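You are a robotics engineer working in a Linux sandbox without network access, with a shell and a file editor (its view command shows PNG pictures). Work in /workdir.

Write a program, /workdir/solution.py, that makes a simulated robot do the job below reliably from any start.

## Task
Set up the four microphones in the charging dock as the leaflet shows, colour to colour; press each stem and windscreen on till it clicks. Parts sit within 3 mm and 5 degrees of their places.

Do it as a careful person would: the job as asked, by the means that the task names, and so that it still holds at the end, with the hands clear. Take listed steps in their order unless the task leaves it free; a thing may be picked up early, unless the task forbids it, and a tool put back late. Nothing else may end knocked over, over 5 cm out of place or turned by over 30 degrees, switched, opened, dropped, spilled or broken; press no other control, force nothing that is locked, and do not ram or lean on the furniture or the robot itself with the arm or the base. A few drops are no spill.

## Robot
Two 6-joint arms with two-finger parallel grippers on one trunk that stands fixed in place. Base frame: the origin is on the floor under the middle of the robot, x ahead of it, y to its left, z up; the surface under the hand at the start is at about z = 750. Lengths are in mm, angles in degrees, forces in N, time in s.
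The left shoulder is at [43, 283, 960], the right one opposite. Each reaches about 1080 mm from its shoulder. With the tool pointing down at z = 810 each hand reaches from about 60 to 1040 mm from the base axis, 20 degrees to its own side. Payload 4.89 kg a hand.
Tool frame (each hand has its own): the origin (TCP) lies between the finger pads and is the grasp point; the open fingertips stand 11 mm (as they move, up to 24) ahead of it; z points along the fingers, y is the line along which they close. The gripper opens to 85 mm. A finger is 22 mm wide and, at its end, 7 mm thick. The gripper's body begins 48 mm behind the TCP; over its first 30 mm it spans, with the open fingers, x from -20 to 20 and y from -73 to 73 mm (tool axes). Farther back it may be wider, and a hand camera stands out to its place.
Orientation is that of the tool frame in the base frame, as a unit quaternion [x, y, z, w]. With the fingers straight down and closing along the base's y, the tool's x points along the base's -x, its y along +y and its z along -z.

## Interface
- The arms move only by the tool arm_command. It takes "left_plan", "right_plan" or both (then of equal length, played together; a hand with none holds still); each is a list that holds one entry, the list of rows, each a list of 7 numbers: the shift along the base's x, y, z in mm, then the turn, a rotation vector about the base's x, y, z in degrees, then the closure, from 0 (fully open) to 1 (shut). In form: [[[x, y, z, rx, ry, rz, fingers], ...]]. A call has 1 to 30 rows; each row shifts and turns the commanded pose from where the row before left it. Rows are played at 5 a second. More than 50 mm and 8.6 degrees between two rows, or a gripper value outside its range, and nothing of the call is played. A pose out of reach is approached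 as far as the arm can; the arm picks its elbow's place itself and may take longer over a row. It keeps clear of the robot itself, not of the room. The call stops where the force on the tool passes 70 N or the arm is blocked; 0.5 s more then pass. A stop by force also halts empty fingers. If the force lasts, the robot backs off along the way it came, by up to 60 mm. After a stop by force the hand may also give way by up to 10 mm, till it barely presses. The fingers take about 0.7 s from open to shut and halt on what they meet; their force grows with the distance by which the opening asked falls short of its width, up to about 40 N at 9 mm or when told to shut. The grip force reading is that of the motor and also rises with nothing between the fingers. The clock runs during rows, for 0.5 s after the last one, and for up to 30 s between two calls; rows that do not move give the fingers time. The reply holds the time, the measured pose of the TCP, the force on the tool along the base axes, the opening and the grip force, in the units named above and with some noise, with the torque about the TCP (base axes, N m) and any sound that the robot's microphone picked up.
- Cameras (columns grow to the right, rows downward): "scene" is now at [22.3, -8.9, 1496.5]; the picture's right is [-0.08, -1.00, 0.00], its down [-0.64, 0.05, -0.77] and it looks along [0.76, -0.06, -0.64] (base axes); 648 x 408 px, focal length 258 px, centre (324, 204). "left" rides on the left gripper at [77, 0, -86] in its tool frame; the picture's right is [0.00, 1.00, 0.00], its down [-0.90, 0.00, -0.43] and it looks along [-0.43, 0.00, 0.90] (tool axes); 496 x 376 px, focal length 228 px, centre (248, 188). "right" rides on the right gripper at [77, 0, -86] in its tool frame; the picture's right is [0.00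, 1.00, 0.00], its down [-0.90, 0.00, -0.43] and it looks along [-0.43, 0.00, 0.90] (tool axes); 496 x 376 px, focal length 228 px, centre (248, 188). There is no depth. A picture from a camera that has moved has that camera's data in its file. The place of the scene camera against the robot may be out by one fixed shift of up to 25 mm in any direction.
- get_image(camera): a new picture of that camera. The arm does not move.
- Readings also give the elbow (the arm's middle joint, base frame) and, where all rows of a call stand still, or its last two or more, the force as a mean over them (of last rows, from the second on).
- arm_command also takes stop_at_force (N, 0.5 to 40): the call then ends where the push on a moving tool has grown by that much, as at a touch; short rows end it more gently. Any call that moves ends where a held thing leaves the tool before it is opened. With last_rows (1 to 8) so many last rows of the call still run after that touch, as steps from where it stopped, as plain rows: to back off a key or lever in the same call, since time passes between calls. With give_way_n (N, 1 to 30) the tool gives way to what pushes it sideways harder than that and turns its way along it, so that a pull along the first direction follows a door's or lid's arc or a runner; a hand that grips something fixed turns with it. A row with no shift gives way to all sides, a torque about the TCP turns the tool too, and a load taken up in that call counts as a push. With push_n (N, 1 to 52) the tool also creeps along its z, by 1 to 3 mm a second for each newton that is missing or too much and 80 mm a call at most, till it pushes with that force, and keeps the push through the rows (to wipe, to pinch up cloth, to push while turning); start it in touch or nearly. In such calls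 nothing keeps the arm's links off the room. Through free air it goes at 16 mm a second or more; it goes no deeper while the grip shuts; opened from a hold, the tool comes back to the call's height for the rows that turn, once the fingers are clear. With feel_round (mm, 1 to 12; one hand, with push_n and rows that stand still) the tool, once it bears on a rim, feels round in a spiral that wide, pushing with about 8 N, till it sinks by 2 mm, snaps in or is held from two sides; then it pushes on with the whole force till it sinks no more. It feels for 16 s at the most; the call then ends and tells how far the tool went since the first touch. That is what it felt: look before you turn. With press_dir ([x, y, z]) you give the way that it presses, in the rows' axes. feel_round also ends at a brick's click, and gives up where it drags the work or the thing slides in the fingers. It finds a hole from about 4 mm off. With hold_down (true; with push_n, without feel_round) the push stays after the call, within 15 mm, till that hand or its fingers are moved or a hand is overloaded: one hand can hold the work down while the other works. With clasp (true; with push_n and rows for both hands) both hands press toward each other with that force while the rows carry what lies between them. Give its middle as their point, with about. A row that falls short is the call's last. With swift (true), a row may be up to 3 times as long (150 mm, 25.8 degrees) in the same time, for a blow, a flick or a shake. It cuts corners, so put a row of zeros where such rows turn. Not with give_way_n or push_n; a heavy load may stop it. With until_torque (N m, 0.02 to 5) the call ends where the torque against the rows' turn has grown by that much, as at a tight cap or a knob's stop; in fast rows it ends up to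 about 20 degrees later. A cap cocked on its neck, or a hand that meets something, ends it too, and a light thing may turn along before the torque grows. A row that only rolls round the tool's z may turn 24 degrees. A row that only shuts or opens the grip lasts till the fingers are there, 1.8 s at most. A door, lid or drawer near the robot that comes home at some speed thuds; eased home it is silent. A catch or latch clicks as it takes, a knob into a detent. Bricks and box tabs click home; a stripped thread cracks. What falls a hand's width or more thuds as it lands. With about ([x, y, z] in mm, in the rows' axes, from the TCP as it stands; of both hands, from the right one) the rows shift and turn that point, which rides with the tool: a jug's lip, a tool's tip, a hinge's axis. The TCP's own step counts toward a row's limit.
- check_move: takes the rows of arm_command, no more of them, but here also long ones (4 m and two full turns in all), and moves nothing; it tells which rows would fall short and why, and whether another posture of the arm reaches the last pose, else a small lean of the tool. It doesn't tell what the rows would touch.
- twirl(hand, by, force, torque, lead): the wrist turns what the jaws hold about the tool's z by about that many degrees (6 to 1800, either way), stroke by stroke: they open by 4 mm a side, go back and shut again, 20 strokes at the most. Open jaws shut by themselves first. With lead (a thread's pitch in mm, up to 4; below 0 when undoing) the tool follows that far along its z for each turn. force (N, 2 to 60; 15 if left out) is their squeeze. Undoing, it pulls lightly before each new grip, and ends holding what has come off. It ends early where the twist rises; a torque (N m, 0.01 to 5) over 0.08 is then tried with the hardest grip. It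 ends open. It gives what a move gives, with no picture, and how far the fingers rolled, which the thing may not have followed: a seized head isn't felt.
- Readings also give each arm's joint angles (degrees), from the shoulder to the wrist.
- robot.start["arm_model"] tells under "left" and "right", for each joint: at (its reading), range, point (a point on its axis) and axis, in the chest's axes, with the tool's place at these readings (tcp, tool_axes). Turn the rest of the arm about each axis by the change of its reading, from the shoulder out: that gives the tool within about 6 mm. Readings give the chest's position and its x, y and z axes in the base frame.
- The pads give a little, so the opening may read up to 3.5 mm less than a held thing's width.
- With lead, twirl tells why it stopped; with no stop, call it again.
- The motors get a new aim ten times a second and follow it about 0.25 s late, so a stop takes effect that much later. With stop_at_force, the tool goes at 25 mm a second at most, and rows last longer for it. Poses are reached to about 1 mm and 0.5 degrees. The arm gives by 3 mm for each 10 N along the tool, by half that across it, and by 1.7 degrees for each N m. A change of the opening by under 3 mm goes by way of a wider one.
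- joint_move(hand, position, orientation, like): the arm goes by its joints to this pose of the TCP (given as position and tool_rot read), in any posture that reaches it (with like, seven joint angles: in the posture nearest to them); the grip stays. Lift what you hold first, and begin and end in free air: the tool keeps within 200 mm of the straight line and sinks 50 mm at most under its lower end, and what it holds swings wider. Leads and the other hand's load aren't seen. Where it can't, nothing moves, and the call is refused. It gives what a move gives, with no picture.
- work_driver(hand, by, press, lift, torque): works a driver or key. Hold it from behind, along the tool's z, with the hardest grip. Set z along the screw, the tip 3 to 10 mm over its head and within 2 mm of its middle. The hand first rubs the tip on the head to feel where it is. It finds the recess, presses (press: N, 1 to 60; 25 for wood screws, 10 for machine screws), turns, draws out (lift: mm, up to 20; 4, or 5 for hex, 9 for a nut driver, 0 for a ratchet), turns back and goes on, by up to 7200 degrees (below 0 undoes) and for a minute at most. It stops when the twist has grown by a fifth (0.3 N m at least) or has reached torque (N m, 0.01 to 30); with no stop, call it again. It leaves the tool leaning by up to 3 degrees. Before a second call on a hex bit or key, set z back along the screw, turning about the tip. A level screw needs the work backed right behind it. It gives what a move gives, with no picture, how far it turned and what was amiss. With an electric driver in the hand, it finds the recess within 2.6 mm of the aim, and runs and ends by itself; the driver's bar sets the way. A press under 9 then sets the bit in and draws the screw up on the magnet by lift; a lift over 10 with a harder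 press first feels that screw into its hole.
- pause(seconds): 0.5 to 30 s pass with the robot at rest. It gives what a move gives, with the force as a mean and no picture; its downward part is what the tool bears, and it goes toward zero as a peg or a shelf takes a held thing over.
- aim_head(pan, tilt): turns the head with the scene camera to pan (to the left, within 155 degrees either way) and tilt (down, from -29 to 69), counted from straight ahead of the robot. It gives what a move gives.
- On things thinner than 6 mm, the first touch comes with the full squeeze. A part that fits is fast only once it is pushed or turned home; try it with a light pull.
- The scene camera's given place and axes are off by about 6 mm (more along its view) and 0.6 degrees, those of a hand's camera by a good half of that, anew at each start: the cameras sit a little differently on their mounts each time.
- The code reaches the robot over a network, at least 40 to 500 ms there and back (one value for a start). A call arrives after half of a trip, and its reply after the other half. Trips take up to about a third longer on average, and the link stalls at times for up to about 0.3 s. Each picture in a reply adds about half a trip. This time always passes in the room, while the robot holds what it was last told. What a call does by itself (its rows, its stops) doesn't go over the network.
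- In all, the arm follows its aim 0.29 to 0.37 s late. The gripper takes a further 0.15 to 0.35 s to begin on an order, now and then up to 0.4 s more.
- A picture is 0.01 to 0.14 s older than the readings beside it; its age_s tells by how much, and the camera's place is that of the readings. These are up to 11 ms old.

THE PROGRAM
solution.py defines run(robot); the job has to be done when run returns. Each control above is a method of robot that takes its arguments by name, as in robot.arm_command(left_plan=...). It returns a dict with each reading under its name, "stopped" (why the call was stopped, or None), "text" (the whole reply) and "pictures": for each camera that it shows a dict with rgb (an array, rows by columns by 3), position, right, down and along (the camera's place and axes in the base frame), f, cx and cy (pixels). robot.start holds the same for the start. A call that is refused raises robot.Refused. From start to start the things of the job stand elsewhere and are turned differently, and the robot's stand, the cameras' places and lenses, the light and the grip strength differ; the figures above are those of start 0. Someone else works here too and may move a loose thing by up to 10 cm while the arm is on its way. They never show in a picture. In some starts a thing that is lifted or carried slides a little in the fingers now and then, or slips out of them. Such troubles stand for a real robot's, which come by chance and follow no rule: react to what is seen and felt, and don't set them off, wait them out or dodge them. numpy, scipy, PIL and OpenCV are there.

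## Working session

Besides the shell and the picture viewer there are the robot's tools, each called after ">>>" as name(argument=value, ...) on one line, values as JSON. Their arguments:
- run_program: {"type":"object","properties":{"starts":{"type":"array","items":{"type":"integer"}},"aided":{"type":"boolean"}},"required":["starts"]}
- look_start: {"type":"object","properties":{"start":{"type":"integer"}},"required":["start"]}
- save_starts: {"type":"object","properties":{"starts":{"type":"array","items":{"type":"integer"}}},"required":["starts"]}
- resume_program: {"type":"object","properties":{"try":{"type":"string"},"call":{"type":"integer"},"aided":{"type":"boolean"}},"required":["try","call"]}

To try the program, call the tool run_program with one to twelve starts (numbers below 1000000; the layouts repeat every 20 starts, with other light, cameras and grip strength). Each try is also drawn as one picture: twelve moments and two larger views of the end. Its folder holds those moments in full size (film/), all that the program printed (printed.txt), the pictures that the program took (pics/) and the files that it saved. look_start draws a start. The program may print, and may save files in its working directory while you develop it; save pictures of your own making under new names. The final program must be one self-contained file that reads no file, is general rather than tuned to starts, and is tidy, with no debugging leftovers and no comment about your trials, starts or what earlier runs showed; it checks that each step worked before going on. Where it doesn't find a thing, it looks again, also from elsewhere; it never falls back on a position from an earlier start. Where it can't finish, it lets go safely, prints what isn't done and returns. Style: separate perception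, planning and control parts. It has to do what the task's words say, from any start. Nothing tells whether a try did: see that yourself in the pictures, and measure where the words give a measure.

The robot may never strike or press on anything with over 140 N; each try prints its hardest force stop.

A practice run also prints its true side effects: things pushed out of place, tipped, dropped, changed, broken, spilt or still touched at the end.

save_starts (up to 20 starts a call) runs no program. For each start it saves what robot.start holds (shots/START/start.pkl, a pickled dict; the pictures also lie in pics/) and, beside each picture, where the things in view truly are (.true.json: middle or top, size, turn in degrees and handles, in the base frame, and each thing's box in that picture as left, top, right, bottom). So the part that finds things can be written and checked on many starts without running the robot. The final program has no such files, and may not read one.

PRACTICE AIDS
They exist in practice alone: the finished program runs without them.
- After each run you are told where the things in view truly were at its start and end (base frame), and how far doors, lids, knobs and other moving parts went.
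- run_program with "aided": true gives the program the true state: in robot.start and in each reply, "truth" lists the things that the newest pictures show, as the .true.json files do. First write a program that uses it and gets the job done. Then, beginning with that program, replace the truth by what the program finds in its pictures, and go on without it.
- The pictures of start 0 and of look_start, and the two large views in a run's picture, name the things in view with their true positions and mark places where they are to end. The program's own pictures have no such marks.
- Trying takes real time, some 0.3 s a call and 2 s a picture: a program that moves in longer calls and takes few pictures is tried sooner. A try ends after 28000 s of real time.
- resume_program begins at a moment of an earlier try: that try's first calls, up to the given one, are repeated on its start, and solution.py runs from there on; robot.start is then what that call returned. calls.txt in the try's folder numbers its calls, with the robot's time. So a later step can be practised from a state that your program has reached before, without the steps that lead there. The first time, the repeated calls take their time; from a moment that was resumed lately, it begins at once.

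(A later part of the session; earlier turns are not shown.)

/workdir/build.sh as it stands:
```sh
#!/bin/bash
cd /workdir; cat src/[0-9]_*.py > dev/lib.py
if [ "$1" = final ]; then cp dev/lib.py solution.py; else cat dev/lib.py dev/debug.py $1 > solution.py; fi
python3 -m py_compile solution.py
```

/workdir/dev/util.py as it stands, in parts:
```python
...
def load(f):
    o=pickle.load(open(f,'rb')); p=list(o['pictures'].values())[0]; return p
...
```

```bash
cd /workdir && cat src/4_control.py src/5_job.py
```

```text
# =============================================================== control

ROWS_PER_CALL = 30
FULL_OPENING = 85.0
STILL = np.zeros(6)
TOUCH = 8.0             # the force that ends a move close to things


class Trouble(Exception):
    """A step did not work."""


def rows_through(tools):
    return [[*(b - a)[:3, 3], *Rotation.from_matrix(b[:3, :3] @ a[:3, :3].T).as_rotvec(degrees=True)]
            for a, b in zip(tools, tools[1:])]


class Hand:
    """One arm with its gripper and camera."""

    def __init__(self, robot, name):
        self.robot, self.name = robot, name
        self.arm = Arm(name, robot.start)
        self.aim = FULL_OPENING     # the opening that the next rows ask for
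        self.load = None            # the part between the fingers
        self.in_hand = None         # its pose in the tool frame
        self.clicked = False
        self.read(robot.start)
        self.camera = Camera(robot.start["pictures"][name], self.pose)

    def read(self, reply):
        self.pose = pose_of(reply[f"{self.name}_position"])
        self.pose[:3, :3] = Rotation.from_quat(reply[f"{self.name}_tool_rot"]).as_matrix()
        self.opening = reply[f"{self.name}_grip_width"]
        self.stopped = reply.get("stopped")
        self.clicked |= "snap" in str(reply.get("heard"))
        if self.load is not None:
            self.load.pose = self.pose @ self.in_hand
            if self.opening < 3 or "left the tool" in (self.stopped or ""):
                self.load = None
                raise Trouble("it slipped out of the fingers")

    def play(self, rows, **options):
        """Play rows of shift and turn; False if they were cut short."""
        rows = [[*map(float, row), 1 - self.aim / FULL_OPENING] for row in rows]
        for first in range(0, len(rows), ROWS_PER_CALL):
            plan = {f"{self.name}_plan": [rows[first:first + ROWS_PER_CALL]]}
            try:
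                self.read(self.robot.arm_command(**plan, **options))
            except self.robot.Refused as refusal:
                raise Trouble(f"a move was refused: {refusal}") from refusal
            if self.stopped:
                return False
        return True

    def follow(self, tools, rest=2):
        """Go through the tool poses, one in each row, and make sure of the last."""
        if not self.play(rows_through([self.pose, *tools]) + [STILL] * rest) or distance(self.pose, tools[-1]) > 8:
            raise Trouble(f"the {self.name} hand was held up ({self.stopped or 'it fell short'})")

    def glide(self, goal, force, step=5, rest=1):
        """A slow move in a straight line that ends at a touch; False if it did."""
        count = int(max(distance(self.pose, goal) / step, angle_between(self.pose, goal) / 2)) + 1
        tools = tools_at(np.linspace(*map(self.arm.coordinates, (self.pose, goal)), count + 1))
        return self.play(rows_through(tools) + [STILL] * rest, stop_at_force=force)

    def lower(self, depth, force, step=3):
        self.glide(raised(self.pose, -depth), force, step, rest=2)

    def rise(self, height):
        """Go straight up, the first part slowly."""
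        heights = np.cumsum([7, 7, 7] + [15] * int(height / 15)).clip(0, max(height, 1))
        self.follow([raised(self.pose, z) for z in np.unique(heights)], rest=1)

    def settle_at(self, goal, point=(0, 0, 0)):
        """Glide to a pose, exactly for one point of the tool frame; the joints stick, so it takes tries."""
        free = self.glide(goal, TOUCH)
        for _ in range(3):
            error = apply(goal, point) - apply(self.pose, point)
            if not free or (np.linalg.norm(error[:2]) < 0.5 and abs(error[2]) < 1.5):
                break
            free = self.glide(shifted(self.pose, 0.8 * error), TOUCH)
        return free

    def move_fingers(self, opening):
        if opening != self.aim:
            self.aim = opening
            self.play([STILL] * 3)

    def release(self, opening):
        self.load = None
        self.move_fingers(opening)

    def look(self):
        picture = self.robot.get_image(camera=self.name)["pictures"][self.name]
        view = View(picture, self.camera, self.opening)
        self.pose = view.tool
        return view


# =================================================================== job

# Yaw (toward the hand's own side) and lean of the tool for the looks at one place.
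CALIBRATION_LOOKS = ((0, 0), (-80, 20), (60, -10), (0, 35), (-30, -15))
SWEEP_LOOKS = ((-75, 10), (-25, 0), (10, 35), (70, 10))
RANGES = (320, 350, 380, 420, 470)
# Places at which to look for parts, in the frame of the dock: first the two trays.
SITES = ((0, 240), (0, -240), (40, 0), (-220, 0), (-200, 280), (-200, -280), (170, 370), (170, -370),
         (-30, 470), (-30, -470))
PUSHES = (6, 13, 22)                    # the forces with which a part is pushed home, in turn
NUDGES = (0, 0, 2.5, -2.5, 5, -5)       # how far off its aim it is offered, in turn


class Job:
    def __init__(self, robot):
        self.hands = {name: Hand(robot, name) for name in HANDS}
        self.arms = {name: hand.arm for name, hand in self.hands.items()}
        self.scene = Scene()
        self.unswept = []       # the places not looked at since something last went astray
        self.pressed = set()    # kind and colour of the parts that have clicked
        self.origin = None      # where the part in hand was picked up

    # ---------------------------------------------------------- getting about

    def checker(self, hand, opening=None):
        if hand.load is None:
            return Checker(hand.arm, self.scene.obstacles(), opening or hand.opening)
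        obstacles = self.scene.obstacles(without=[hand.load])
        return Checker(hand.arm, obstacles, hand.opening, (hand.load.kind, hand.in_hand))

    def go(self, hand, goal):
        way = route(self.checker(hand), hand.pose, goal)
        if way is None:
            raise Trouble(f"there is no clear way for the {hand.name} hand")
        hand.follow(way)

    def carry(self, hand, pose):
        self.go(hand, pose @ inverse(hand.in_hand))

    def park(self, hand):
        goal = tool_pose((480, hand.arm.side * 480, self.scene.table + 340))
        if distance(hand.pose, goal) > 20:
            self.go(hand, goal)

    def use(self, name):
        """One hand works at a time; the other waits at its side."""
        for hand in self.hands.values():
            if hand.name != name:
                self.park(hand)
        return self.hands[name]

    # ---------------------------------------------------------------- looking

    def look_at(self, hand, target, looks):
        """Pictures of a place from those of the directions that the hand can get to."""
        views = []
        for yaw, lean in looks:
            tool = viewpoint(self.checker(hand, FULL_OPENING), hand.camera, target, yaw * hand.arm.side, lean, RANGES)
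            way = None if tool is None else route(self.checker(hand), hand.pose, tool)
            if way is not None:
                hand.follow(way)
                hand.move_fingers(FULL_OPENING)
                views.append(hand.look())
        return views

    def locate_dock(self):
        scene = self.scene
        for name, x, y in (("right", 750, -80), ("right", 700, -300), ("left", 750, 150), ("left", 600, 0)):
            for view in self.look_at(self.use(name), np.array([x, y, TABLE_Z]), [(0, 0)]):
                found = find_dock(view)
                if found:
                    scene.dock, scene.colours = found
                    scene.leaflet = find_leaflet([view], scene.dock)
                    return
        raise Trouble("the dock was not found")

    def calibrate(self, hand):
        """Find the true mount of a hand's camera, and with it the dock; return the pictures."""
        dock, views = self.scene.dock, []
        for aside in (40, 0):
            views += self.look_at(hand, apply(dock.pose, (-30, aside * hand.arm.side, 0)), CALIBRATION_LOOKS)
            if len(views) >= 4:
                result = fit(dock, views, (), (30, 30, 15, 0.05, 0.05, 10), (12, *WIDE), calibrate=True)
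                if result.good():
                    dock.pose = result.pose
                    return views
        raise Trouble(f"the {hand.name} camera could not be calibrated on the dock")

    def sweep(self, target):
        """Look at a place from several sides and bring the scene up to date."""
        scene = self.scene
        target = np.array([*target[:2], scene.table + 30])
        views = self.look_at(self.use("left" if target[1] > 0 else "right"), target, SWEEP_LOOKS)
        if len(views) >= 2:
            review(scene, views)
            discover(scene, views, target)
            for kind, colour in itertools.product(KINDS, COLOURS):
                if scene.due(kind, colour) and (not HANDLING[kind].clicks or (kind, colour) in self.pressed):
                    for part in scene.loose(kind, colour):
                        if scene.seated(part, colour):
                            scene.record(part, colour)

    def sites(self):
        return [apply(self.scene.dock.pose, (*site, 0)) for site in SITES]

    def survey(self):
        scene = self.scene
        self.locate_dock()
        views = self.calibrate(self.use("right")) + self.calibrate(self.use("left"))
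        scene.leaflet = find_leaflet(views, scene.dock)
        self.unswept = self.sites()
        while self.unswept and scene.missing():
            self.sweep(self.unswept.pop(0))
        scene.place_trays()
        scene.surveyed = True

    # --------------------------------------------------------------- handling

    def grip(self, hand, part, transfer):
        """Look at a part from close by, and shut the fingers on it."""
        hold = transfer.grip.hold
        hand.move_fingers(hold.opening)
        self.go(hand, raised(part.pose @ transfer.pick, APPROACH))
        result = find_again(part, hand.look(), self.scene.solids)
        if not result.good(0.55):
            raise Trouble("it is no longer where it was")
        part.pose = result.pose
        goal = part.pose @ transfer.pick
        if self.checker(hand).gaps([goal])[0] < -1.5:
            raise Trouble("it has shifted, and there is no room for the fingers")
        if hand.settle_at(raised(goal, 22)):
            hand.lower(hand.pose[2, 3] - goal[2, 3], TOUCH, step=5)
        if distance(hand.pose, goal) > 4:
            raise Trouble("the fingers did not get down to it")
        in_hand = inverse(hand.pose) @ part.pose
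        hand.move_fingers(0)
        if abs(hand.opening - hold.width) > 4.5:
            hand.move_fingers(hold.opening)
            raise Trouble("the fingers did not shut on it as they should")
        hand.load, hand.in_hand, self.origin = part, in_hand, part.pose

    def hover(self, hand, pose):
        """Bring the part in hand to a pose, see how it sits in the fingers, and return that picture."""
        part = hand.load
        for _ in range(3):
            self.carry(hand, pose)
            view = hand.look()
            expected = view.tool @ hand.in_hand
            result = find_held(part.at(expected), view, self.scene.solids)
            if result is None:
                raise Trouble("it cannot be made out between the fingers")
            part.pose, hand.in_hand = result.pose, inverse(view.tool) @ result.pose
            if distance(result.pose, expected) < 4 and angle_between(result.pose, expected) < 2.5:
                break
        return view

    def offer(self, hand, pose, nudge):
        """Hold the part at a pose, nudged along the line in which the camera judges worst."""
        tool = pose @ inverse(hand.in_hand)
        along = unit(np.cross(tool[:3, 1], UP))
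        return hand.settle_at(shifted(tool, nudge * along), hand.in_hand[:3, 3])

    def line_up(self, hand, colour, spin, nudge):
        """Hold the part just over its seat, judged by a picture that shows them both."""
        scene, kind = self.scene, hand.load.kind
        depth, carrier = HANDLING[kind].depth, scene.carrier(kind, colour)
        view = self.hover(hand, raised(scene.seat(kind, colour) @ spin, depth + HOVER))
        result = fit(carrier, [view], scene.parts, (2, 2, 0.2, 0.1, 0.1, 2 if carrier.kind == "base" else 0.1))
        if not result.good(0.45):
            raise Trouble(f"the {carrier} is no longer where it was")
        carrier.pose = result.pose
        return self.offer(hand, raised(scene.seat(kind, colour) @ spin, depth + 3), nudge)

    def push_home(self, hand, colour, short):
        """Lower the part into its seat, and press it till it clicks if it is made to; True if it is in."""
        part = hand.load
        how, level = HANDLING[part.kind], self.scene.seat(part.kind, colour)[2, 3]
        hand.clicked = False
        for force in PUSHES:
            hand.lower(part.pose[2, 3] - level - (short or -2 - 0.4 * force), force, step=3 if force < 10 else 2)
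            gap = part.pose[2, 3] - level - short
            if hand.clicked or (gap < 3.5 and (not how.clicks or force == PUSHES[-1])):
                self.pressed.add((part.kind, colour))
                return True
            if force > PUSHES[0] and gap + short > how.depth - 5:
                break       # it bears on the rim
        return False

    def let_go(self, hand):
        hand.release(hand.opening + 11)
        hand.rise(APPROACH)

    def set_down(self, hand, pose):
        """Stand the part in hand at a pose on the table or on its tray."""
        part = hand.load
        for nudge in NUDGES:
            self.hover(hand, raised(pose, LIFT))
            if self.offer(hand, raised(pose, 20), nudge):
                hand.lower(20 + 5, force=5)
            if part.pose[2, 3] - pose[2, 3] < 6:
                return self.let_go(hand)
            hand.rise(pose[2, 3] + LIFT - part.pose[2, 3])
        raise Trouble("it could not be put down where it should stand")

    def install(self, part, colour, transfer):
        scene, how = self.scene, HANDLING[part.kind]
        hand = self.use(transfer.hand)
        sideways, upward, turned = scene.off_seat(part, colour)
        stuck_in = how.clicks and sideways < 4 and upward < how.depth - 5 and turned < 8
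        self.grip(hand, part, transfer)
        if not (stuck_in and self.push_home(hand, colour, 0)):
            hand.rise(LIFT)
            for nudge in NUDGES:
                if self.line_up(hand, colour, transfer.spin, nudge):
                    if self.push_home(hand, colour, transfer.grip.short):
                        break
                hand.rise(scene.seat(part.kind, colour)[2, 3] + how.depth + HOVER - part.pose[2, 3])
            else:
                raise Trouble("it would not go in")
        self.let_go(hand)
        part.pose = scene.seat(part.kind, colour) @ transfer.spin
        result = fit(part, [hand.look()], scene.parts, STEADY)
        if not (result.good(0.55) and distance(result.pose, part.pose) < 5):
            raise Trouble("it does not seem to sit right")
        part.pose = result.pose
        scene.record(part, colour)

    def relay(self, part, goal, transfer):
        """Stand a part on the table, to take it anew from there."""
        hand = self.use(transfer.hand)
        self.grip(hand, part, transfer)
        hand.rise(LIFT)
        self.set_down(hand, goal @ transfer.spin)
        self.sweep(part.middle)

    def free(self, hand):
        """Put back what a hand holds, and get it clear of the things."""
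        if hand.load is not None:
            try:
                self.set_down(hand, self.origin)
            except Trouble:
                if hand.load is not None:
                    hand.lower(hand.load.pose[2, 3] - self.scene.table + 20, force=5, step=5)
                    self.let_go(hand)
        elif self.checker(hand).gaps([hand.pose])[0] < 8:
            hand.rise(APPROACH)

    def recover(self, part):
        """After a step with a part has failed, find out how things stand."""
        for hand in self.hands.values():
            self.free(hand)
        self.scene.parts.remove(part)
        self.unswept = sorted(self.sites(), key=lambda site: np.linalg.norm(site - part.middle))
        self.sweep(part.middle)
        self.sweep(self.scene.dock.pose[:3, 3])

    # ------------------------------------------------------------ the whole job

    def attempt(self, kind, colour):
        """Try once to fill a seat."""
        scene = self.scene
        while self.unswept and scene.due(kind, colour) and not scene.loose(kind, colour):
            self.sweep(self.unswept.pop(0))
        if not scene.due(kind, colour):
            return
        parts, seat = scene.loose(kind, colour), scene.seat(kind, colour)
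        try:
            for part in parts:
                transfer = plan_transfer(scene, self.arms, part, seat, HANDLING[kind].depth)
                if transfer is not None:
                    return self.install(part, colour, transfer)
            for part in parts:
                relay = plan_relay(scene, self.arms, part, seat)
                if relay is not None:
                    return self.relay(part, *relay)
            print(f"{colour} {kind}: " + ("no grip on it was found" if parts else "it was not found"))
        except Trouble as trouble:
            print(f"{colour} {kind}: {trouble}")
            self.recover(part)

    def assemble(self):
        """The leaflet's steps in their order; in each, the bays farthest from the stems come first."""
        for kind in KINDS:
            for colour in self.scene.colours[::-1] * 2:
                for _ in range(3):
                    try:
                        if self.scene.due(kind, colour):
                            self.attempt(kind, colour)
                    except Trouble as trouble:
                        print(f"{colour} {kind}: {trouble}")

    def finish(self):
        for hand in self.hands.values():
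            try:
                self.free(hand)
                self.park(hand)
            except Trouble as trouble:
                print(trouble)
        undone = [f"{colour} {kind}" for kind in KINDS for colour in COLOURS if not self.scene.done(kind, colour)]
        print("Not done: " + ", ".join(undone) if undone else "All four microphones are set up.")


def run(robot):
    job = Job(robot)
    try:
        job.survey()
        job.assemble()
        job.sweep(job.scene.dock.pose[:3, 3])
        job.assemble()
    except Trouble as trouble:
        print(trouble)
    finally:
        job.finish()
```

```bash
cd /workdir && cat dev/debug.py dev/drop.py dev/story.py dev/scene.py dev/ov.py dev/ed.py; ls runs | tail -30
```

```text
# ---- development wrapper ----
import pickle as _pk, time as _tm
_run, _fit, _View = run, fit, View
_N = {'pic': 0, 'fit': 0, 'truth': None, 'call': 0}
class _Spy:
    def __init__(s, r): s.r = r; s.start = r.start; s.Refused = r.Refused
    def __getattr__(s, name):
        f = getattr(s.r, name)
        def g(**kw):
            o = f(**kw); _N['call'] += 1
            if o.get('truth'): _N['truth'] = o['truth']
            if name == 'get_image':
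                _N['pic'] += 1; o['pictures'][kw['camera']]['n'] = _N['call']
                return o
            h = 'left' if 'left_plan' in kw else 'right'
            h = kw.get('hand', h)
            rows = np.array(kw.get(h + '_plan', [[[0] * 7]])[0])
            extra = [l for l in o['text'].split('\n') if not l.startswith(('time', 'left_', 'right_', 'chest', 'head', 'left joints', 'right joints', 'stopped', 'heard'))]
            print(f"   [{_N['call']}] t{o.get('time')} {h[0]} {len(rows)}r d{rows[:, :3].sum(0).round(1)}", {k: v for k, v in kw.items() if 'plan' not in k} or '',
                  'at', o.get(h + '_position'), 'F', o.get(h + '_force'), 'w', o.get(h + '_grip_width'), o.get(h + '_grasp_force'), ('STOP ' + o['stopped'].split('; the commanded')[0].replace('the force on the tool changed by as much as was asked', 'touch')) if o['stopped'] else '', extra or '',
                  ('HEARD', o['heard']) if o.get('heard') else '')
            return o
        return g
class View(_View):
    def __init__(s, picture, camera, opening):
        super().__init__(picture, camera, opening)
        s.n = picture.get('n', 0); s.raw = picture['rgb']
        _pk.dump(dict(picture=picture, stated=camera.stated, mount=camera.mount, opening=opening, truth=_N['truth']), open(f'v{s.n:03d}.pkl', 'wb'))
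def _near(thing, pose):
    if not _N['truth'] or thing.kind == 'dock': return ''
    c = apply(pose, PART_BOXES[thing.kind][0])
    T = [t for t in _N['truth'] if thing.kind in t['name']]
    if not T: return ''
    t = min(T, key=lambda t: np.linalg.norm(c - t['centre']))
    return f"truth {t['centre']} yaw {t['yaw']} tilt {t['tilt']} err {(c - t['centre']).round(1)}"
def fit(thing, views, others=(), doubt=UPRIGHT, reaches=NARROW, frame=None, calibrate=False):
    kw = dict(doubt=doubt, reaches=reaches, frame=frame, calibrate=calibrate)
    r = _fit(thing, views, others, **kw)
    if _N.get('quiet'): return r
    if (r.support > 0.45 or len(others)) and (len(views) < 2 or calibrate or (r.support < 0.7 and r.count > 150 and doubt is STEADY)):
        print(f"   fit {thing} v{[v.n for v in views]} s{r.support:.2f} n{r.count} at {r.pose[:3, 3].round(1)} yaw {yaw_of(r.pose):.1f} tilt {tilt_of(r.pose):.1f} moved {(r.pose - thing.pose)[:3, 3].round(1)}", _near(thing, r.pose), 'pred', _near(thing, thing.pose).split('err')[-1])
    if kw.get('calibrate'):
        d = inverse(views[0].camera.stated) @ views[0].camera.mount
        print('   mount', d[:3, 3].round(2), Rotation.from_matrix(d[:3, :3]).as_rotvec(degrees=True).round(2), 'in tool', views[0].camera.mount[:3, 3].round(2))
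    if len(others) and len(views) < 2 or kw.get('calibrate'):
        _pk.dump(dict(kind=thing.kind, colour=thing.colour, start=thing.pose, pose=r.pose, views=[v.n for v in views], mount=views[0].camera.mount, kw=kw,
                  others=[(o.kind, o.colour, o.pose) for o in others if o.pieces is not thing.pieces and o.kind != 'tray']), open(f"f{views[-1].n:03d}_{thing.kind}_{thing.colour}{'_w' if reaches is WIDE else ''}.pkl", 'wb'))
    return r
_search = search
def search(kind, colour, views, *a):
    _N['quiet'] = True; t = _tm.process_time()
    F = _search(kind, colour, views, *a); _N['quiet'] = False
    print(f"   search {kind} {colour} v{[v.n for v in views]} {_tm.process_time() - t:.1f}s:", [f"{p.pose[:3, 3].round(1)} y{yaw_of(p.pose):.0f} t{tilt_of(p.pose):.0f} {_near(p, p.pose)}" for p in F])
    return F
_held = find_held
def find_held(part, view, others):
    _N['quiet'] = True; r = _held(part, view, others); _N['quiet'] = False
    print(f"   fit held {part} v[{view.n}]", r and f"s{r.support:.2f} n{r.count} at {r.pose[:3, 3].round(1)} tilt {tilt_of(r.pose):.1f} moved {(r.pose - part.pose)[:3, 3].round(1)} {_near(part, r.pose)}", 'pred', _near(part, part.pose).split('err')[-1])
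    _pk.dump(dict(kind=part.kind, colour=part.colour, start=part.pose, pose=r.pose if r else part.pose, views=[view.n], mount=view.camera.mount, kw=dict(frame=1),
                  others=[(o.kind, o.colour, o.pose) for o in others if o.pieces is not part.pieces and o.kind != 'tray']), open(f"f{view.n:03d}_{part.kind}_{part.colour}.pkl", 'wb'))
    return r
def _loud(name):
    f = getattr(Job, name)
    def g(s, *a):
        d = [f"{x.hand} h{x.grip.hold.height} w{x.grip.hold.width} lean {np.degrees(np.arcsin(-x.grip.pose[0, 2] if abs(x.grip.pose[0, 2]) > abs(x.grip.pose[1, 2]) else x.grip.pose[1, 2])):.0f} short {x.grip.short:.1f} m{x.merit:.1f}" if isinstance(x, Transfer) else x.name if isinstance(x, Hand) else (x[:3, 3] if x.ndim == 2 else x).round() if isinstance(x, np.ndarray) else str(x) for x in a]
        print('==', name, *d)
        _pk.dump((s.scene.dock and s.scene.dock.pose, s.scene.colours, s.scene.leaflet, [(t.pose, [p.corners for p in t.pieces]) for t in s.scene.trays], [(p.kind, p.colour, p.pose, p.done) for p in s.scene.parts], {n: (h.camera.stated, h.camera.mount) for n, h in s.hands.items()}), open(f"s{_N['call']:03d}.pkl", 'wb'))
        return f(s, *a)
    setattr(Job, name, g)
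for _n in ('install', 'relay', 'recover', 'sweep', 'set_down'): _loud(_n)
_plan = plan_transfer
def plan_transfer(*a):
    t = _tm.process_time(); r = _plan(*a)
    if r is None or _tm.process_time() - t > 5: print('   plan', a[2], r is not None, round(_tm.process_time() - t, 1), 's')
    return r
def run(robot):
    t = _tm.process_time()
    try:
        _run(_Spy(robot))
    finally:
        print('cpu', round(_tm.process_time() - t, 1)); print("-" * 2000)

# ---- practice only: let parts fall on their way ----
_follow, _install, _D = Hand.follow, Job.install, {'seen': set(), 'arm': False}
DROP_P = {'base': 0.4, 'battery': 0.5, 'stem': 0.5, 'windscreen': 0.5}
def _inst(s, part, colour, transfer):
    if 'rng' not in _D: _D['rng'] = np.random.default_rng(int(s.scene.dock.pose[0, 3] * 1e4) % 100000)
    _D['arm'] = (part.kind, colour) not in _D['seen'] and _D['rng'].random() < DROP_P[part.kind]
    _D['seen'].add((part.kind, colour))
    return _install(s, part, colour, transfer)
Job.install = _inst
def _fol(s, tools, rest=2):
    if not (_D['arm'] and s.load is not None and rest == 2): return _follow(s, tools, rest)
    _D['arm'] = False
    rows = rows_through([s.pose, *tools]) + [STILL] * 4; k = int(_D['rng'].integers(0, min(len(rows) - 5, 25)))
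    rows = [[*map(float, r), 1.0 if i < k else 1 - (s.opening + 12) / 85] for i, r in enumerate(rows[:k + 4])]
    load, s.load = s.load, None
    s.read(s.robot.arm_command(**{s.name + '_plan': [rows]})); load.pose = s.pose @ s.in_hand
    s.play([STILL] * 3)
    raise Trouble(f'DROPPED for practice in row {k} of {len(tools)}')
Hand.follow = _fol
"""compact story of what went wrong in runs"""
import sys,re,itertools
for run in sys.argv[1:]:
    L=open(run+'/printed.txt').read().split('\n'); out=[]; n=0; after=False
    for l in L:
        m=re.match(r'\s+\[(\d+)\]',l)
        if m: n=int(m.group(1))
        if l and not l.startswith((' ','==','---','cpu')): out.append((n,l.replace('DROPPED for practice in row','DROP'))); after=True
        elif l.startswith('== install') and after: out.append((n,'  '+' '.join(l.split()[1:2]+l.split()[-9:]))); after=False
        elif l.startswith(('== relay','== set_down')): out.append((n,'  '+l[3:90]))
        elif l.startswith('   search') and not l.endswith('[]') and after:
            out.append((n,'  found '+re.sub(r"v\[.*?s: |\.0\b|'|,| yaw \S+",'',l[10:])[:150]))
        elif 'STOP' in l and 'touch' not in l and 'left the tool' not in l: out.append((n,l[:200]))
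    print('#',run)
    for k,g in itertools.groupby(out,key=lambda x:x[1]):
        g=list(g); print(g[0][0],re.sub(r'(?<=\S) +',' ',k),f'x{len(g)}' if len(g)>1 else '')
import sys,pickle; sys.path.insert(0,'dev')
from ov import *
def load_scene(run,n):
    dock,colours,leaflet,trays,parts,cams=pickle.load(open(f'{run}/s{n:03d}.pkl','rb'))
    sc=Scene(); sc.colours=colours; sc.dock=Thing('dock',None,dock,dock_pieces(colours)); sc.leaflet=leaflet; sc.trays=[Thing('tray',None,t[0],[Piece(c,None) for c in t[1]]) for t in trays if len(t)==2]; sc.surveyed=True
    sc.parts=[Thing(k,c,p,None,d) for k,c,p,d in parts]
    return sc
def arms_of(i=0):
    st=pickle.load(open(f'shots/{i}/start.pkl','rb')); return {h:Arm(h,st) for h in HANDS}
def draw_boxes(v,im,boxes,x0,y0,SC):
    d=ImageDraw.Draw(im)
    for pose,half,r in boxes:
        c=box(*[(-h-r,h+r) for h in half]); 
        for a,b in itertools.combinations(c,2):
            if (a!=b).sum()==1:
                P=apply(pose,np.linspace(a,b,30)); P=P[v.local(P)[:,2]>20]
                if len(P)>1: d.line([tuple(p) for p in (v.project(P)-(x0,y0)+0.5)*SC],fill=(255,255,0))
"""overlay of saved fits: ov.py run out name1 name2 ... ; options via env SC (scale), W (crop half size)"""
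import sys,pickle,os,glob; sys.path.insert(0,'dev')
from lib import *
from PIL import Image, ImageDraw
class Cam: pass
def load_view(run,n,mount=None):
    d=pickle.load(open(f'{run}/v{n:03d}.pkl','rb')); c=Cam(); c.stated=d['stated']; c.mount=(d['mount'] if mount is None else mount).copy()
    v=View(d['picture'],c,d['opening']); v.truth=d['truth']; v.raw=np.asarray(d['picture']['rgb']); v.opening=d['opening']; return v
def mk(kind,colour,pose):
    return Thing(kind,colour,pose,dock_pieces(['red','blue','green','yellow']) if kind=='dock' else None)
def load_fit(run,name):
    f=pickle.load(open(f'{run}/{name}.pkl','rb'))
    f['vs']=[load_view(run,n,f['mount']) for n in f['views']]
    f['oth']=[mk(*o) for o in f['others']]; f['thing']=mk(f['kind'],f['colour'],f['pose']); return f
def draw(v,things,others=(),centre=None,W=70,SC=5,gain=1.6,grip=True,plain=False,gamma=1.0):
    if centre is None: centre=v.project(apply(things[0].pose,np.mean([p.middle for p in things[0].pieces],0)))
    x0,y0=np.clip(np.round(centre-W),0,v.size-2*W).astype(int)
    a=(255*np.clip(v.raw[y0:y0+2*W,x0:x0+2*W]*float(gain)/255,0,1)**gamma).astype(np.uint8)
    im=Image.fromarray(a).resize((2*W*SC,2*W*SC),Image.BICUBIC); d=ImageDraw.Draw(im)
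    if plain: return im
    def dot(p,c,r=0.8):
        x,y=(p-(x0,y0)+0.5)*SC; d.ellipse([x-r,y-r,x+r,y+r],fill=c)
    for t in things:
        m=match(v,t,[o for o in others if o.pieces is not t.pieces],2)
        px=v.project(apply(t.pose,m.points)); ms=m.misses(t.pose)
        for p,f,e in zip(px,m.found,ms): dot(p,(0,255,0) if f and abs(e)<0.9 else (255,0,255),1.1)
    if grip:
        for pc in v.gripper.pieces:
            pts,_=outline(v,pc,v.tool,3)
            if len(pts):
                for p in v.project(apply(v.tool,pts)): dot(p,(255,160,0))
    return im
def sheet(ims,out,cols=3):
    w,h=ims[0].size; S=Image.new('RGB',(w*cols,h*((len(ims)+cols-1)//cols)))
    for i,im in enumerate(ims): S.paste(im,(w*(i%cols),h*(i//cols)))
    S.save(out)
if __name__=='__main__':
    run,out=sys.argv[1:3]; ims=[]; W=int(os.environ.get('W',70)); SC=int(os.environ.get('SC',4))
    for n in sys.argv[3:]:
        f=load_fit(run,n)
        if os.environ.get('P'): ims.append(draw(f['vs'][-1],[f['thing']],f['oth'],W=W,SC=SC,plain=True,gain=float(os.environ.get('G',1.6))))
        ims.append(draw(f['vs'][-1],[f['thing']],f['oth'],W=W,SC=SC,gain=float(os.environ.get('G',1.6))))
    sheet(ims,out,int(os.environ.get('C',3)))
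import re
def sub(path,a,b,n=1):
    s=open(path).read(); assert s.count(a)>=1,(path,a); assert n!=1 or s.count(a)==1,(path,a,s.count(a)); open(path,'w').write(s.replace(a,b))
002_start1
003_start0
004_start0
004_start5
005_start0
006_start2
006_start4
006_start6
006_start7
008_start0
008_start1
008_start10
008_start17
008_start2
008_start7
009_start2
009_start4
010_start11
010_start12
010_start3
010_start5
010_start8
010_start9
011_start13
011_start14
011_start15
011_start16
```

```bash
cd /workdir && python3 dev/story.py runs/011_start16 | cut -c1-220 | tail -70
```

```text
# runs/011_start16
84 blue base: DROP 15 of 19 
93   found base blue [[790.8 -46.6 771.8] y4 t0 truth [790 -47 789] tilt 0 err [ 0.7 0.4 -0.2]] 
101   install blue left h25 w50 lean 0 short 0.0 m9.0 
152 yellow battery: DROP 17 of 21 
169   install yellow right h34 w36 lean -15 short 0.0 m6.7 
233 yellow battery: it would not go in 
233   set_down right [785. 189. 770.] 
249   found battery None [[785.1 188.1 770.7] y2 t0 truth [785 187 790] tilt 0 err [0.1 1.1 0.7]] 
259   install yellow right h34 w36 lean -15 short 2.2 m6.7 
310 yellow battery: it would not go in 
310   set_down right [784. 188. 771.] 
326   found battery None [[785.1 188.1 770.8] y-179 t0 truth [785 187 790] tilt 0 err [0.1 1.1 0.8]] 
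336   found battery None [[ 828. -157.9 814.5] y-172 t90 truth [825 -139 814] tilt 90 err [0.1 0.9 0.6]] 
336   install green right h34 w14 lean 45 short 5.7 m2.8 
348 green battery: DROP 6 of 19 
357   found battery None [[ 574.3 -123.3 768.2] y-174 t90 truth [572 -104 768] tilt 90 err [0.2 0.6 0.2]] 
365   install green right h34 w14 lean 15 short 2.2 m5.7 
424 green battery: it would not go in 
424   set_down right [ 573. -120. 774.] 
439   found battery None [[ 574.4 -123.6 768.1] y-174 t90 truth [572 -105 768] tilt 90 err [0.4 1.3 0.1]] 
447   install green right h34 w14 lean 15 short 2.2 m5.7 
519 blue battery: DROP 9 of 17 
536   found battery None [[ 863.7 -120.9 768.3] y-0 t29 truth [837 -120 790] tilt 0 err [17. -0.2 -4.2]] 
536   install blue left h34 w36 lean -5 short 0.4 m7.7 
559 red battery: it is no longer where it was 
568   found battery None [[851.7 26.5 750.4] y-180 t0 truth [836 -49 790] tilt 0 err [ 15.7 75.5 -19.6]] 
576   install red left h34 w36 lean -5 short 0.4 m7.7 
593 yellow battery: no grip on it was found x3
593   install yellow right h165 w11.2 lean -25 short 0.0 m6.9 
607 yellow stem: DROP 1 of 13 
614   found stem yellow [[860.8 67.6 750.2] y100 t20 truth [862 98 834] tilt 21 err [-0.5 0.3 -0.7]] 
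622   install yellow left h165 w11.2 lean -25 short 0.0 m6.7 
689 red stem: DROP 1 of 6 
698   found stem red [[792.8 89.6 754.4] y-102 t39 truth [792 33 822] tilt 39 err [-0.2 1.2 1.4]] 
708   install red left h165 w11.2 lean -30 short 0.0 m6.2 
759 green windscreen: the fingers did not get down to it 
769   found windscreen green [[787.1 141.3 770.7] y145 t0 truth [787 141 790] tilt 0 err [0.1 0.3 0.7]] 
779   install green right h19 w28 lean -5 short 0.0 m7.9 
784 green windscreen: the fingers did not get down to it 
792   found windscreen green [[787.2 141.3 770.6] y86 t0 truth [787 141 790] tilt 0 err [0.2 0.3 0.6]] 
802   install green right h19 w28 lean -5 short 0.0 m7.9 
811 green windscreen: the fingers did not get down to it 
820   found windscreen green [[787.1 141.3 770.7] y2 t0 truth [787 141 790] tilt 0 err [0.1 0.3 0.7]] 
830   install blue left h19 w28 lean -5 short 0.0 m7.9 
844 blue windscreen: DROP 2 of 13 
940 blue windscreen: it was not found x2
940   install red left h19 w28 lean -15 short 0.0 m7.5 
954 red windscreen: DROP 1 of 14 
961   found windscreen red [[943.8 147.9 770.5] y28 t0 truth [943 148 790] tilt 0 err [ 0.8 -0.1 0.5]] 
970   install red left h19 w28 lean -15 short 0.0 m7.4 
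1000 green windscreen: the fingers did not get down to it 
1010   found windscreen green [[786.9 141.3 770.7] y6 t0 truth [787 141 790] tilt 0 err [-0. 0.3 0.7]] 
1020   install green right h19 w28 lean -5 short 0.0 m7.8 
1027 green windscreen: the fingers did not get down to it 
1036   found windscreen green [[787. 141.3 770.6] y42 t0 truth [787 141 790] tilt 0 err [0. 0.3 0.6]] 
1046   install green right h19 w28 lean -5 short 0.0 m7.7 
1055 green windscreen: the fingers did not get down to it 
1064   found windscreen green [[787.2 141.3 770.6] y83 t0 truth [787 141 790] tilt 0 err [0.2 0.3 0.6]] 
1107   found windscreen blue [[837. 168.8 790.4] y56 t96 truth [834 153 788] tilt 77 err [-0.5 -3.8 0.4]] 
1107 blue windscreen: no grip on it was found x3
1116 yellow battery: no grip on it was found x6
1116   install green right h19 w28 lean -5 short 0.0 m7.6 
1192 blue windscreen: it would not go in 
1192   set_down left [836. 169. 790.] 
1232   found windscreen blue [[829.2 131.8 785.9] y73 t82 truth [833 152 787] tilt 77 err [-0.5 -0.7 1.7]] 
1232   install blue left h19 w28 lean -10 short 0.0 m5.2 
1251 Not done: yellow battery 
```

```bash
cd /workdir && cat dev/cut.py; python3 dev/cut.py runs/011_start16 360 426 | cut -c1-210 | head -90
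```

```text
"""cut.py run first last : the log between two calls, shortened"""
import sys,re
run,a,b=sys.argv[1],int(sys.argv[2]),int(sys.argv[3]); n=0
for l in open(run+'/printed.txt'):
    m=re.match(r'\s+\[(\d+)\]',l)
    if m: n=int(m.group(1))
    if a<=n<=b and not l.startswith('---'):
        l=re.sub(r"\{'stop_at_force': (\d+)\}",r'f\1',l); l=re.sub(r'STOP stopped in (row \d+) \(\w+ hand\)',r'STOP \1',l); l=re.sub(r'\.0\b','',l); l=re.sub(r'\[ +','[',l); l=re.sub(r' +',' ',l); l=l.replace(', ',' ')
        l=re.sub(r' t\d+(\.\d)? ',' ',l,count=1) if m else l
        print(l.rstrip()[:int(sys.argv[4]) if len(sys.argv)>4 else 220])
 [361] r 11r d[-4.8 45.9 7.9] at [789.3 -94.4 998.2] F [0 -0.4 0.3] w 85.4 0
 [363] r 11r d[-121.4 33.4 -50.8] at [667.1 -59 948] F [-0.6 0.2 -0.4] w 85.4 0.1
 [365] r 13r d[118.6 27.4 42.9] at [785.3 -33.7 990.4] F [0 -0.2 -0.7] w 85.4 0.1
== install battery green right h34 w14 lean 15 short 2.2 m5.7
 [367] r 3r d[0. 0. 0.] at [785.3 -33.6 990.4] F [-0.4 0.3 -0.5] w 25.1 0
 [368] r 30r d[-216.5 -38.1 -175.4] at [568.5 -70.4 814.8] F [0 0.3 0.3] w 25.1 0.1
 [369] r 1r d[0. 0. 0.] at [568.6 -70.4 814.9] F [0.5 0.4 0] w 25.1 0.1
 fit battery v[370] s0.70 n183 at [573.5 -123.5 768.3] yaw -174.1 tilt 89.9 moved [-0.8 -0.2 0.1] truth [572 -104 768] yaw -73 tilt 90 err [-0.6 0.4 0.3] pred [0.2 0.6 0.2]
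 fit battery v[370] s0.87 n190 at [573.2 -120.4 774.2] yaw -173.9 tilt 90.3 moved [-1.1 2.8 6. ] truth [572 -104 768] yaw -73 tilt 90 err [-1. 3.5 6.1] pred [0.2 0.6 0.2]
 [371] r 4r d[-1.3 1. -13.7] {'stop_at_force': 8} at [567.8 -69.9 800.3] F [0.2 0.6 -0.2] w 25.1 0.1
 [372] r 2r d[-0.1 0.8 0.3] {'stop_at_force': 8} at [567.9 -69 800.2] F [0.8 0.7 0.9] w 25.1 0
 [373] r 7r d[0. 0. -21.5] {'stop_at_force': 8} at [567.3 -69.5 780.1] F [-0.2 0.5 0.5] w 25.1 0
 [374] r 3r d[0. 0. 0.] at [567.3 -69.5 780.1] F [0.6 0.9 1.8] w 14.2 42.6
 [375] r 7r d[0. 0. 52.] at [566.7 -69.7 831.4] F [0.6 0 0] w 14.2 42.5
 [376] r 19r d[269.1 -57.8 41.9] at [836 -125.5 872.7] F [-0.3 0.4 -0.5] w 14.2 42.7
 fit held battery v[377] s0.87 n177 at [835.9 -115.2 822.6] tilt 3.7 moved [-1.2 3.3 1.3] truth [836 -113 838] yaw -90 tilt 1 err [-0.2 -3.5 4.5] pred [1. -5.5 3.2]
 [378] r 6r d[0.7 -2.8 0.1] at [837.8 -129.7 873.3] F [-0.1 0.2 -1.2] w 14.2 42.9
 fit held battery v[379] s0.79 n178 at [837.3 -126.2 822.2] tilt 4.5 moved [0.1 -3.3 -0.7] truth [838 -120 838] yaw -90 tilt 4 err [-0.7 -4.6 4.2] pred [-0.7 -2.8 4.9]
 [380] r 6r d[-1. 0.9 -0.5] at [835.9 -129 874.9] F [-0.2 -0.4 -0.2] w 14.2 42.9
 fit held battery v[381] s0.83 n179 at [835.9 -122.7 823.9] tilt 1.3 moved [0.2 -1. -0.2] truth [836 -116 840] yaw -90 tilt 1 err [-0.3 -6.3 3.9] pred [-0.4 -5.7 4.1]
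 fit green base v[381] s0.94 n381 at [805.3 -120.2 762.3] yaw 0.2 tilt 0.1 moved [-1. 1.2 0.1] truth [805 -120 779] yaw -90 tilt 0 err [0.3 -0.2 0.3] pred [1.3 -1.4 0.1]
 [382] r 6r d[-0.2 1.6 -24.8] {'stop_at_force': 8} at [836.1 -127.9 850] F [-1.6 0.1 1.4] w 14.2 43.4
 [383] r 2r d[0.1 0.9 0.1] {'stop_at_force': 8} at [836 -128 850] F [0.2 0.3 2] w 14.2 42.6
 [384] r 2r d[0.2 1. 0.1] {'stop_at_force': 8} at [836.3 -126.4 850.1] F [-0.4 -1.7 3.4] w 14.2 42.1
 [385] r 11r d[0. 0. -26.8] f6 at [836.3 -126.3 850.1] F [0.8 0.1 0.7] w 14.2 43.4 STOP row 3: touch
 [386] r 16r d[0. 0. -26.8] f13 at [836.7 -126.3 849.9] F [0.2 0 2] w 14.2 43.1 STOP row 6: touch
 [387] r 5r d[0. 0. 23.2] at [835.5 -125.7 872.5] F [0.4 -0.7 0] w 14.2 43
 [388] r 3r d[0.7 -1. 0.6] at [836.3 -127.1 873.5] F [1 0.1 -0.4] w 14.2 42.7
 fit held battery v[389] s0.83 n180 at [836.1 -119.5 823.1] tilt 0.3 moved [0.1 -0.2 0.3] truth [836 -114 839] yaw -89 tilt 2 err [0. -5.5 4.1] pred [-0. -5.3 3.7]
 fit green base v[389] s0.94 n395 at [805.3 -120.2 762.3] yaw 0.1 tilt 0.1 moved [0. 0.1 0. ] truth [805 -120 779] yaw -90 tilt 0 err [0.3 -0.2 0.3] pred [0.3 -0.2 0.3]
 [390] r 6r d[-0.6 -0.5 -23.7] {'stop_at_force': 8} at [834.8 -127.5 850.3] F [0.5 0.3 -0.5] w 14.2 43.1
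 [391] r 2r d[1.5 0.8 -0.3] {'stop_at_force': 8} at [837 -126.7 850.2] F [-0.7 0.6 -0.4] w 14.2 42.7
 [392] r 12r d[0. 0. -27.2] f6 at [837.1 -126.8 850.1] F [0.5 0.1 1.5] w 14.2 42.8 STOP row 3: touch
 [393] r 16r d[0. 0. -27.1] f13 at [837.8 -127.1 850] F [0.6 0.1 1.8] w 14.2 42.6 STOP row 6: touch
 [394] r 5r d[0. 0. 22.9] at [838.5 -124.9 872.3] F [-0.8 -0.4 -0.9] w 14.2 42.3
 [395] r 3r d[-2.2 -1.6 0.6] at [836.2 -127.7 873.1] F [-0.4 0.5 -0.7] w 14.2 43
 fit held battery v[396] s0.78 n179 at [836.2 -120.3 822.9] tilt 0.7 moved [0.1 0.2 0.5] truth [836 -114 839] yaw -89 tilt 2 err [0. -6.5 3.9] pred [0. -6.5 3.5]
 fit green base v[396] s0.90 n403 at [806.1 -120.8 762.3] yaw 0.5 tilt 0.1 moved [0.8 -0.6 -0. ] truth [806 -121 779] yaw -90 tilt 0 err [0.1 0.2 0.3] pred [-0.7 0.8 0.3]
 [397] r 6r d[0.2 2.9 -23.6] {'stop_at_force': 8} at [836.9 -124.1 850.2] F [-0.1 0.1 0.4] w 14.2 42.8
 [398] r 12r d[0. 0. -27.6] f6 at [837 -124.2 850.1] F [0 -0.7 0.6] w 14.2 42.7 STOP row 3: touch
 [399] r 16r d[0. 0. -27.5] f13 at [837 -124 850.2] F [0 1.8 1.3] w 14.2 43.1 STOP row 6: touch
 [400] r 5r d[0. 0. 22.3] at [836.8 -124.1 871.9] F [0.3 -0.1 0.6] w 14.2 42.7
 [401] r 3r d[0.4 -2.4 0.6] at [837.6 -126.5 872.7] F [1.1 0 0.2] w 14.2 42.8
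 fit held battery v[402] s0.82 n181 at [837.4 -120.8 822.4] tilt 1.4 moved [0. -1.3 -0.1] truth [837 -113 838] yaw -89 tilt 1 err [0.3 -7.4 4.4] pred [0.3 -6.5 4.5]
 fit green base v[402] s0.94 n392 at [806.4 -120.5 762.3] yaw 0.5 tilt 0.1 moved [0.3 0.3 -0. ] truth [806 -121 779] yaw -90 tilt 0 err [0.4 0.5 0.3] pred [0.1 0.2 0.3]
 [403] r 6r d[-0.8 -3.1 -23.3] {'stop_at_force': 8} at [835.3 -129.9 849.7] F [0.3 0.7 2] w 14.2 43.3
 [404] r 2r d[1.9 1.2 -0.2] {'stop_at_force': 8} at [837.5 -129.1 849.6] F [-1 0.2 2.5] w 14.2 42.9
 [405] r 2r d[0.3 0.4 -0.1] {'stop_at_force': 8} at [837.7 -128.6 850] F [-1.2 -0.4 2.7] w 14.2 43.3
 [406] r 12r d[0. 0. -27.4] f6 at [837.8 -128.4 850] F [0.2 0.7 0.9] w 14.2 43 STOP row 3: touch
 [407] r 16r d[0. 0. -27.4] f13 at [838.5 -128.4 850] F [0.7 1 1.1] w 14.2 42.6 STOP row 5: touch
 [408] r 5r d[0. 0. 22.4] at [837.6 -128.8 871.1] F [0.3 -0.5 -0.3] w 14.2 43
 [409] r 3r d[-0.2 2.7 1.3] at [836.9 -126.4 872.8] F [0 -0.5 -0.8] w 14.2 43
 fit held battery v[410] s0.83 n183 at [836.8 -120. 823.1] tilt 0.6 moved [0.2 -0.5 0.3] truth [836 -113 839] yaw -89 tilt 3 err [0.6 -7. 4.1] pred [0.5 -6.5 3.8]
 fit green base v[410] s0.91 n407 at [806.6 -120.9 762.2] yaw 0.9 tilt 0.1 moved [0.2 -0.4 -0. ] truth [806 -121 779] yaw -89 tilt 0 err [0.6 0.1 0.2] pred [0.4 0.5 0.3]
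 [411] r 6r d[0.2 4.5 -23.9] {'stop_at_force': 8} at [837.8 -122.3 850] F [0 -0.8 2.4] w 14.2 43
 [412] r 2r d[-0.2 0.9 -0.8] {'stop_at_force': 8} at [838.4 -121.7 850] F [-0.7 -1.3 5.7] w 14.2 43
 [413] r 2r d[-0.6 0.5 -0.8] {'stop_at_force': 8} at [838.1 -121.2 850] F [0.5 -2.6 4.2] w 14.2 43.1
 [414] r 2r d[-0.6 0.1 -0.7] {'stop_at_force': 8} at [837.9 -120.9 849.9] F [1.1 -1.4 7.2] w 14.2 42.6
 [415] r 12r d[0. 0. -27.7] f6 at [836.8 -120.6 850] F [0.1 0 1.2] w 14.2 43 STOP row 4: touch
 [416] r 16r d[0. 0. -27.8] f13 at [836.6 -120.4 849.9] F [1.2 0.7 1.3] w 14.2 42.7 STOP row 6: touch
 [417] r 5r d[0. 0. 22.1] at [836 -119.9 871.5] F [-0.1 -0.1 -0.7] w 14.2 42
 [418] r 3r d[1.7 -6.1 0.6] at [837.6 -126.4 872.4] F [-0.2 -0.2 -0.1] w 14.2 42.4
 fit held battery v[419] s0.81 n181 at [836.9 -120.1 822.6] tilt 0.1 moved [0. 0.2 -0. ] truth [836 -113 838] yaw -88 tilt 3 err [0.9 -7.1 4.6] pred [0.9 -7.2 4.6]
 fit green base v[419] s0.92 n407 at [806.3 -120.8 762.2] yaw 0.9 tilt 0.2 moved [-0.3 0.1 -0. ] truth [806 -121 779] yaw -89 tilt 0 err [0.3 0.2 0.2] pred [0.6 0.1 0.2]
 [420] r 6r d[-0.5 -5.2 -23.3] {'stop_at_force': 8} at [836.7 -130.1 849.7] F [-0.8 -0.2 3] w 14.2 43.3
 [421] r 2r d[0.7 -0.7 -0.5] {'stop_at_force': 8} at [837.6 -131.2 849.4] F [-0.3 1.4 4] w 14.2 42.7
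 [422] r 12r d[0. 0. -27.2] f6 at [838 -131.4 849.5] F [0.7 -0.5 1.7] w 14.2 42.7 STOP row 3: touch
 [423] r 16r d[0. 0. -27.3] f13 at [838 -131.3 849.5] F [0.6 0.2 2.2] w 14.2 42.6 STOP row 6: touch
 [424] r 5r d[0. 0. 22.6] at [837.9 -131.4 870.9] F [-0.1 -0.6 -1] w 14.2 43.6
green battery: it would not go in
== recover battery
== set_down right [573. -120. 774.]
 [425] r 19r d[-268.9 60.7 -39.5] at [568.7 -69.7 831.2] F [-0.5 -0.5 0.3] w 14.2 42.7
 fit held battery v[426] s0.72 n186 at [573.9 -119. 824.7] tilt 89.6 moved [0.3 -0.3 -0.6] truth [571 -104 818] yaw -47 tilt 88 err [0.7 4.9 6.8] pred [0.4 5.2 7.2]
```

```bash
cd /workdir && ls dev; ls runs/011_start16 | head -20; du -sh runs; df -h . | tail -1; python3 - <<'E'
import pickle,glob
f=sorted(glob.glob('runs/011_start16/v*.pkl'))[40]
d=pickle.load(open(f,'rb'))
for t in d['truth'][:30]: print({k:v for k,v in t.items() if k not in('box',)})
E
```

```text
base.py
core0.py
cut.py
debug.py
drop.py
ed.py
lib.py
m_base.py
m_bat.py
m_dock.py
m_small.py
m_small2.py
odd.py
ov.py
scene.py
sheet.py
show.py
slides.py
sol_009.py
sol_010.py
sol_011.py
src_v1
story.py
sum.py
t_fits.py
t_held.py
t_kin.py
t_plan.py
t_search.py
track.py
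tri.py
util.py
calls.txt
f013_dock_None.pkl
f024_dock_None.pkl
f044_base_yellow.pkl
f053_base_yellow.pkl
f053_dock_None.pkl
f059_base_yellow.pkl
f062_base_green.pkl
f069_base_green.pkl
f069_dock_None.pkl
f075_base_green.pkl
f078_base_blue.pkl
f1024_windscreen_green.pkl
f1050_windscreen_green.pkl
f106_base_blue.pkl
f1120_windscreen_green.pkl
f1129_stem_green.pkl
f1129_windscreen_green.pkl
f1135_windscreen_green.pkl
f1139_windscreen_blue.pkl
1.7G	runs
/dev/vda        252G  3.2G   78G   4% /
{'name': 'microphone base', 'centre': [842.0, -323.0, 787.0], 'size': [50.0, 88.0, 34.0], 'yaw': 2.0, 'tilt': 0, 'foot_top_z': [770.0, 804.0]}
{'name': 'battery pack', 'centre': [707.0, 185.0, 790.0], 'size': [36.0, 14.0, 40.0], 'yaw': -88.0, 'tilt': 0, 'foot_top_z': [770.0, 810.0]}
{'name': 'microphone base', 'centre': [790.0, -47.0, 789.0], 'size': [50.0, 88.0, 34.0], 'yaw': -86.0, 'tilt': 0, 'foot_top_z': [772.0, 806.0]}
{'name': 'battery pack', 'centre': [785.0, 188.0, 790.0], 'size': [36.0, 14.0, 40.0], 'yaw': -88.0, 'tilt': 0, 'foot_top_z': [770.0, 810.0]}
{'name': 'microphone base', 'centre': [806.0, -122.0, 779.0], 'size': [50.0, 88.0, 34.0], 'yaw': -90.0, 'tilt': 0, 'foot_top_z': [762.0, 796.0]}
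{'name': 'battery pack', 'centre': [863.0, 191.0, 790.0], 'size': [36.0, 14.0, 40.0], 'yaw': -88.0, 'tilt': 0, 'foot_top_z': [770.0, 810.0]}
{'name': 'microphone base', 'centre': [806.0, -195.0, 779.0], 'size': [50.0, 88.0, 34.0], 'yaw': -90.0, 'tilt': 0, 'foot_top_z': [762.0, 796.0]}
{'name': 'battery pack', 'centre': [941.0, 193.0, 790.0], 'size': [36.0, 14.0, 40.0], 'yaw': -88.0, 'tilt': 0, 'foot_top_z': [770.0, 810.0]}
{'name': 'gooseneck stem', 'centre': [788.0, 101.0, 860.0], 'size': [16.0, 16.0, 177.0], 'yaw': -88.0, 'tilt': 0, 'foot_top_z': [772.0, 949.0]}
{'name': 'foam windscreen', 'centre': [943.0, 147.0, 790.0], 'size': [28.0, 28.0, 40.0], 'yaw': -88.0, 'tilt': 0, 'foot_top_z': [770.0, 810.0]}
{'name': 'gooseneck stem', 'centre': [944.0, 106.0, 860.0], 'size': [16.0, 16.0, 177.0], 'yaw': -88.0, 'tilt': 0, 'foot_top_z': [772.0, 949.0]}
{'name': 'foam windscreen', 'centre': [865.0, 145.0, 790.0], 'size': [28.0, 28.0, 40.0], 'yaw': -88.0, 'tilt': 0, 'foot_top_z': [770.0, 810.0]}
{'name': 'gooseneck stem', 'centre': [710.0, 99.0, 860.0], 'size': [16.0, 16.0, 177.0], 'yaw': -88.0, 'tilt': 0, 'foot_top_z': [772.0, 949.0]}
{'name': 'foam windscreen', 'centre': [787.0, 142.0, 790.0], 'size': [28.0, 28.0, 40.0], 'yaw': -88.0, 'tilt': 0, 'foot_top_z': [770.0, 810.0]}
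{'name': 'gooseneck stem', 'centre': [866.0, 104.0, 860.0], 'size': [16.0, 16.0, 177.0], 'yaw': -88.0, 'tilt': 0, 'foot_top_z': [772.0, 949.0]}
{'name': 'foam windscreen', 'centre': [709.0, 140.0, 790.0], 'size': [28.0, 28.0, 40.0], 'yaw': -88.0, 'tilt': 0, 'foot_top_z': [770.0, 810.0]}
```

```bash
cd /workdir && export OMP_NUM_THREADS=1 OPENBLAS_NUM_THREADS=1 && ./build.sh >/dev/null; ls runs/011_start16/f37* runs/011_start16/f38*; P=1 W=50 SC=4 C=4 python3 dev/ov.py runs/011_start16 /tmp/a.png f370_battery_None f370_battery_None_w f377_battery_None f389_battery_None
```

```text
runs/011_start16/f370_battery_None.pkl
runs/011_start16/f370_battery_None_w.pkl
runs/011_start16/f377_battery_None.pkl
runs/011_start16/f379_battery_None.pkl
runs/011_start16/f381_base_green.pkl
runs/011_start16/f381_battery_None.pkl
runs/011_start16/f389_base_green.pkl
runs/011_start16/f389_battery_None.pkl
```

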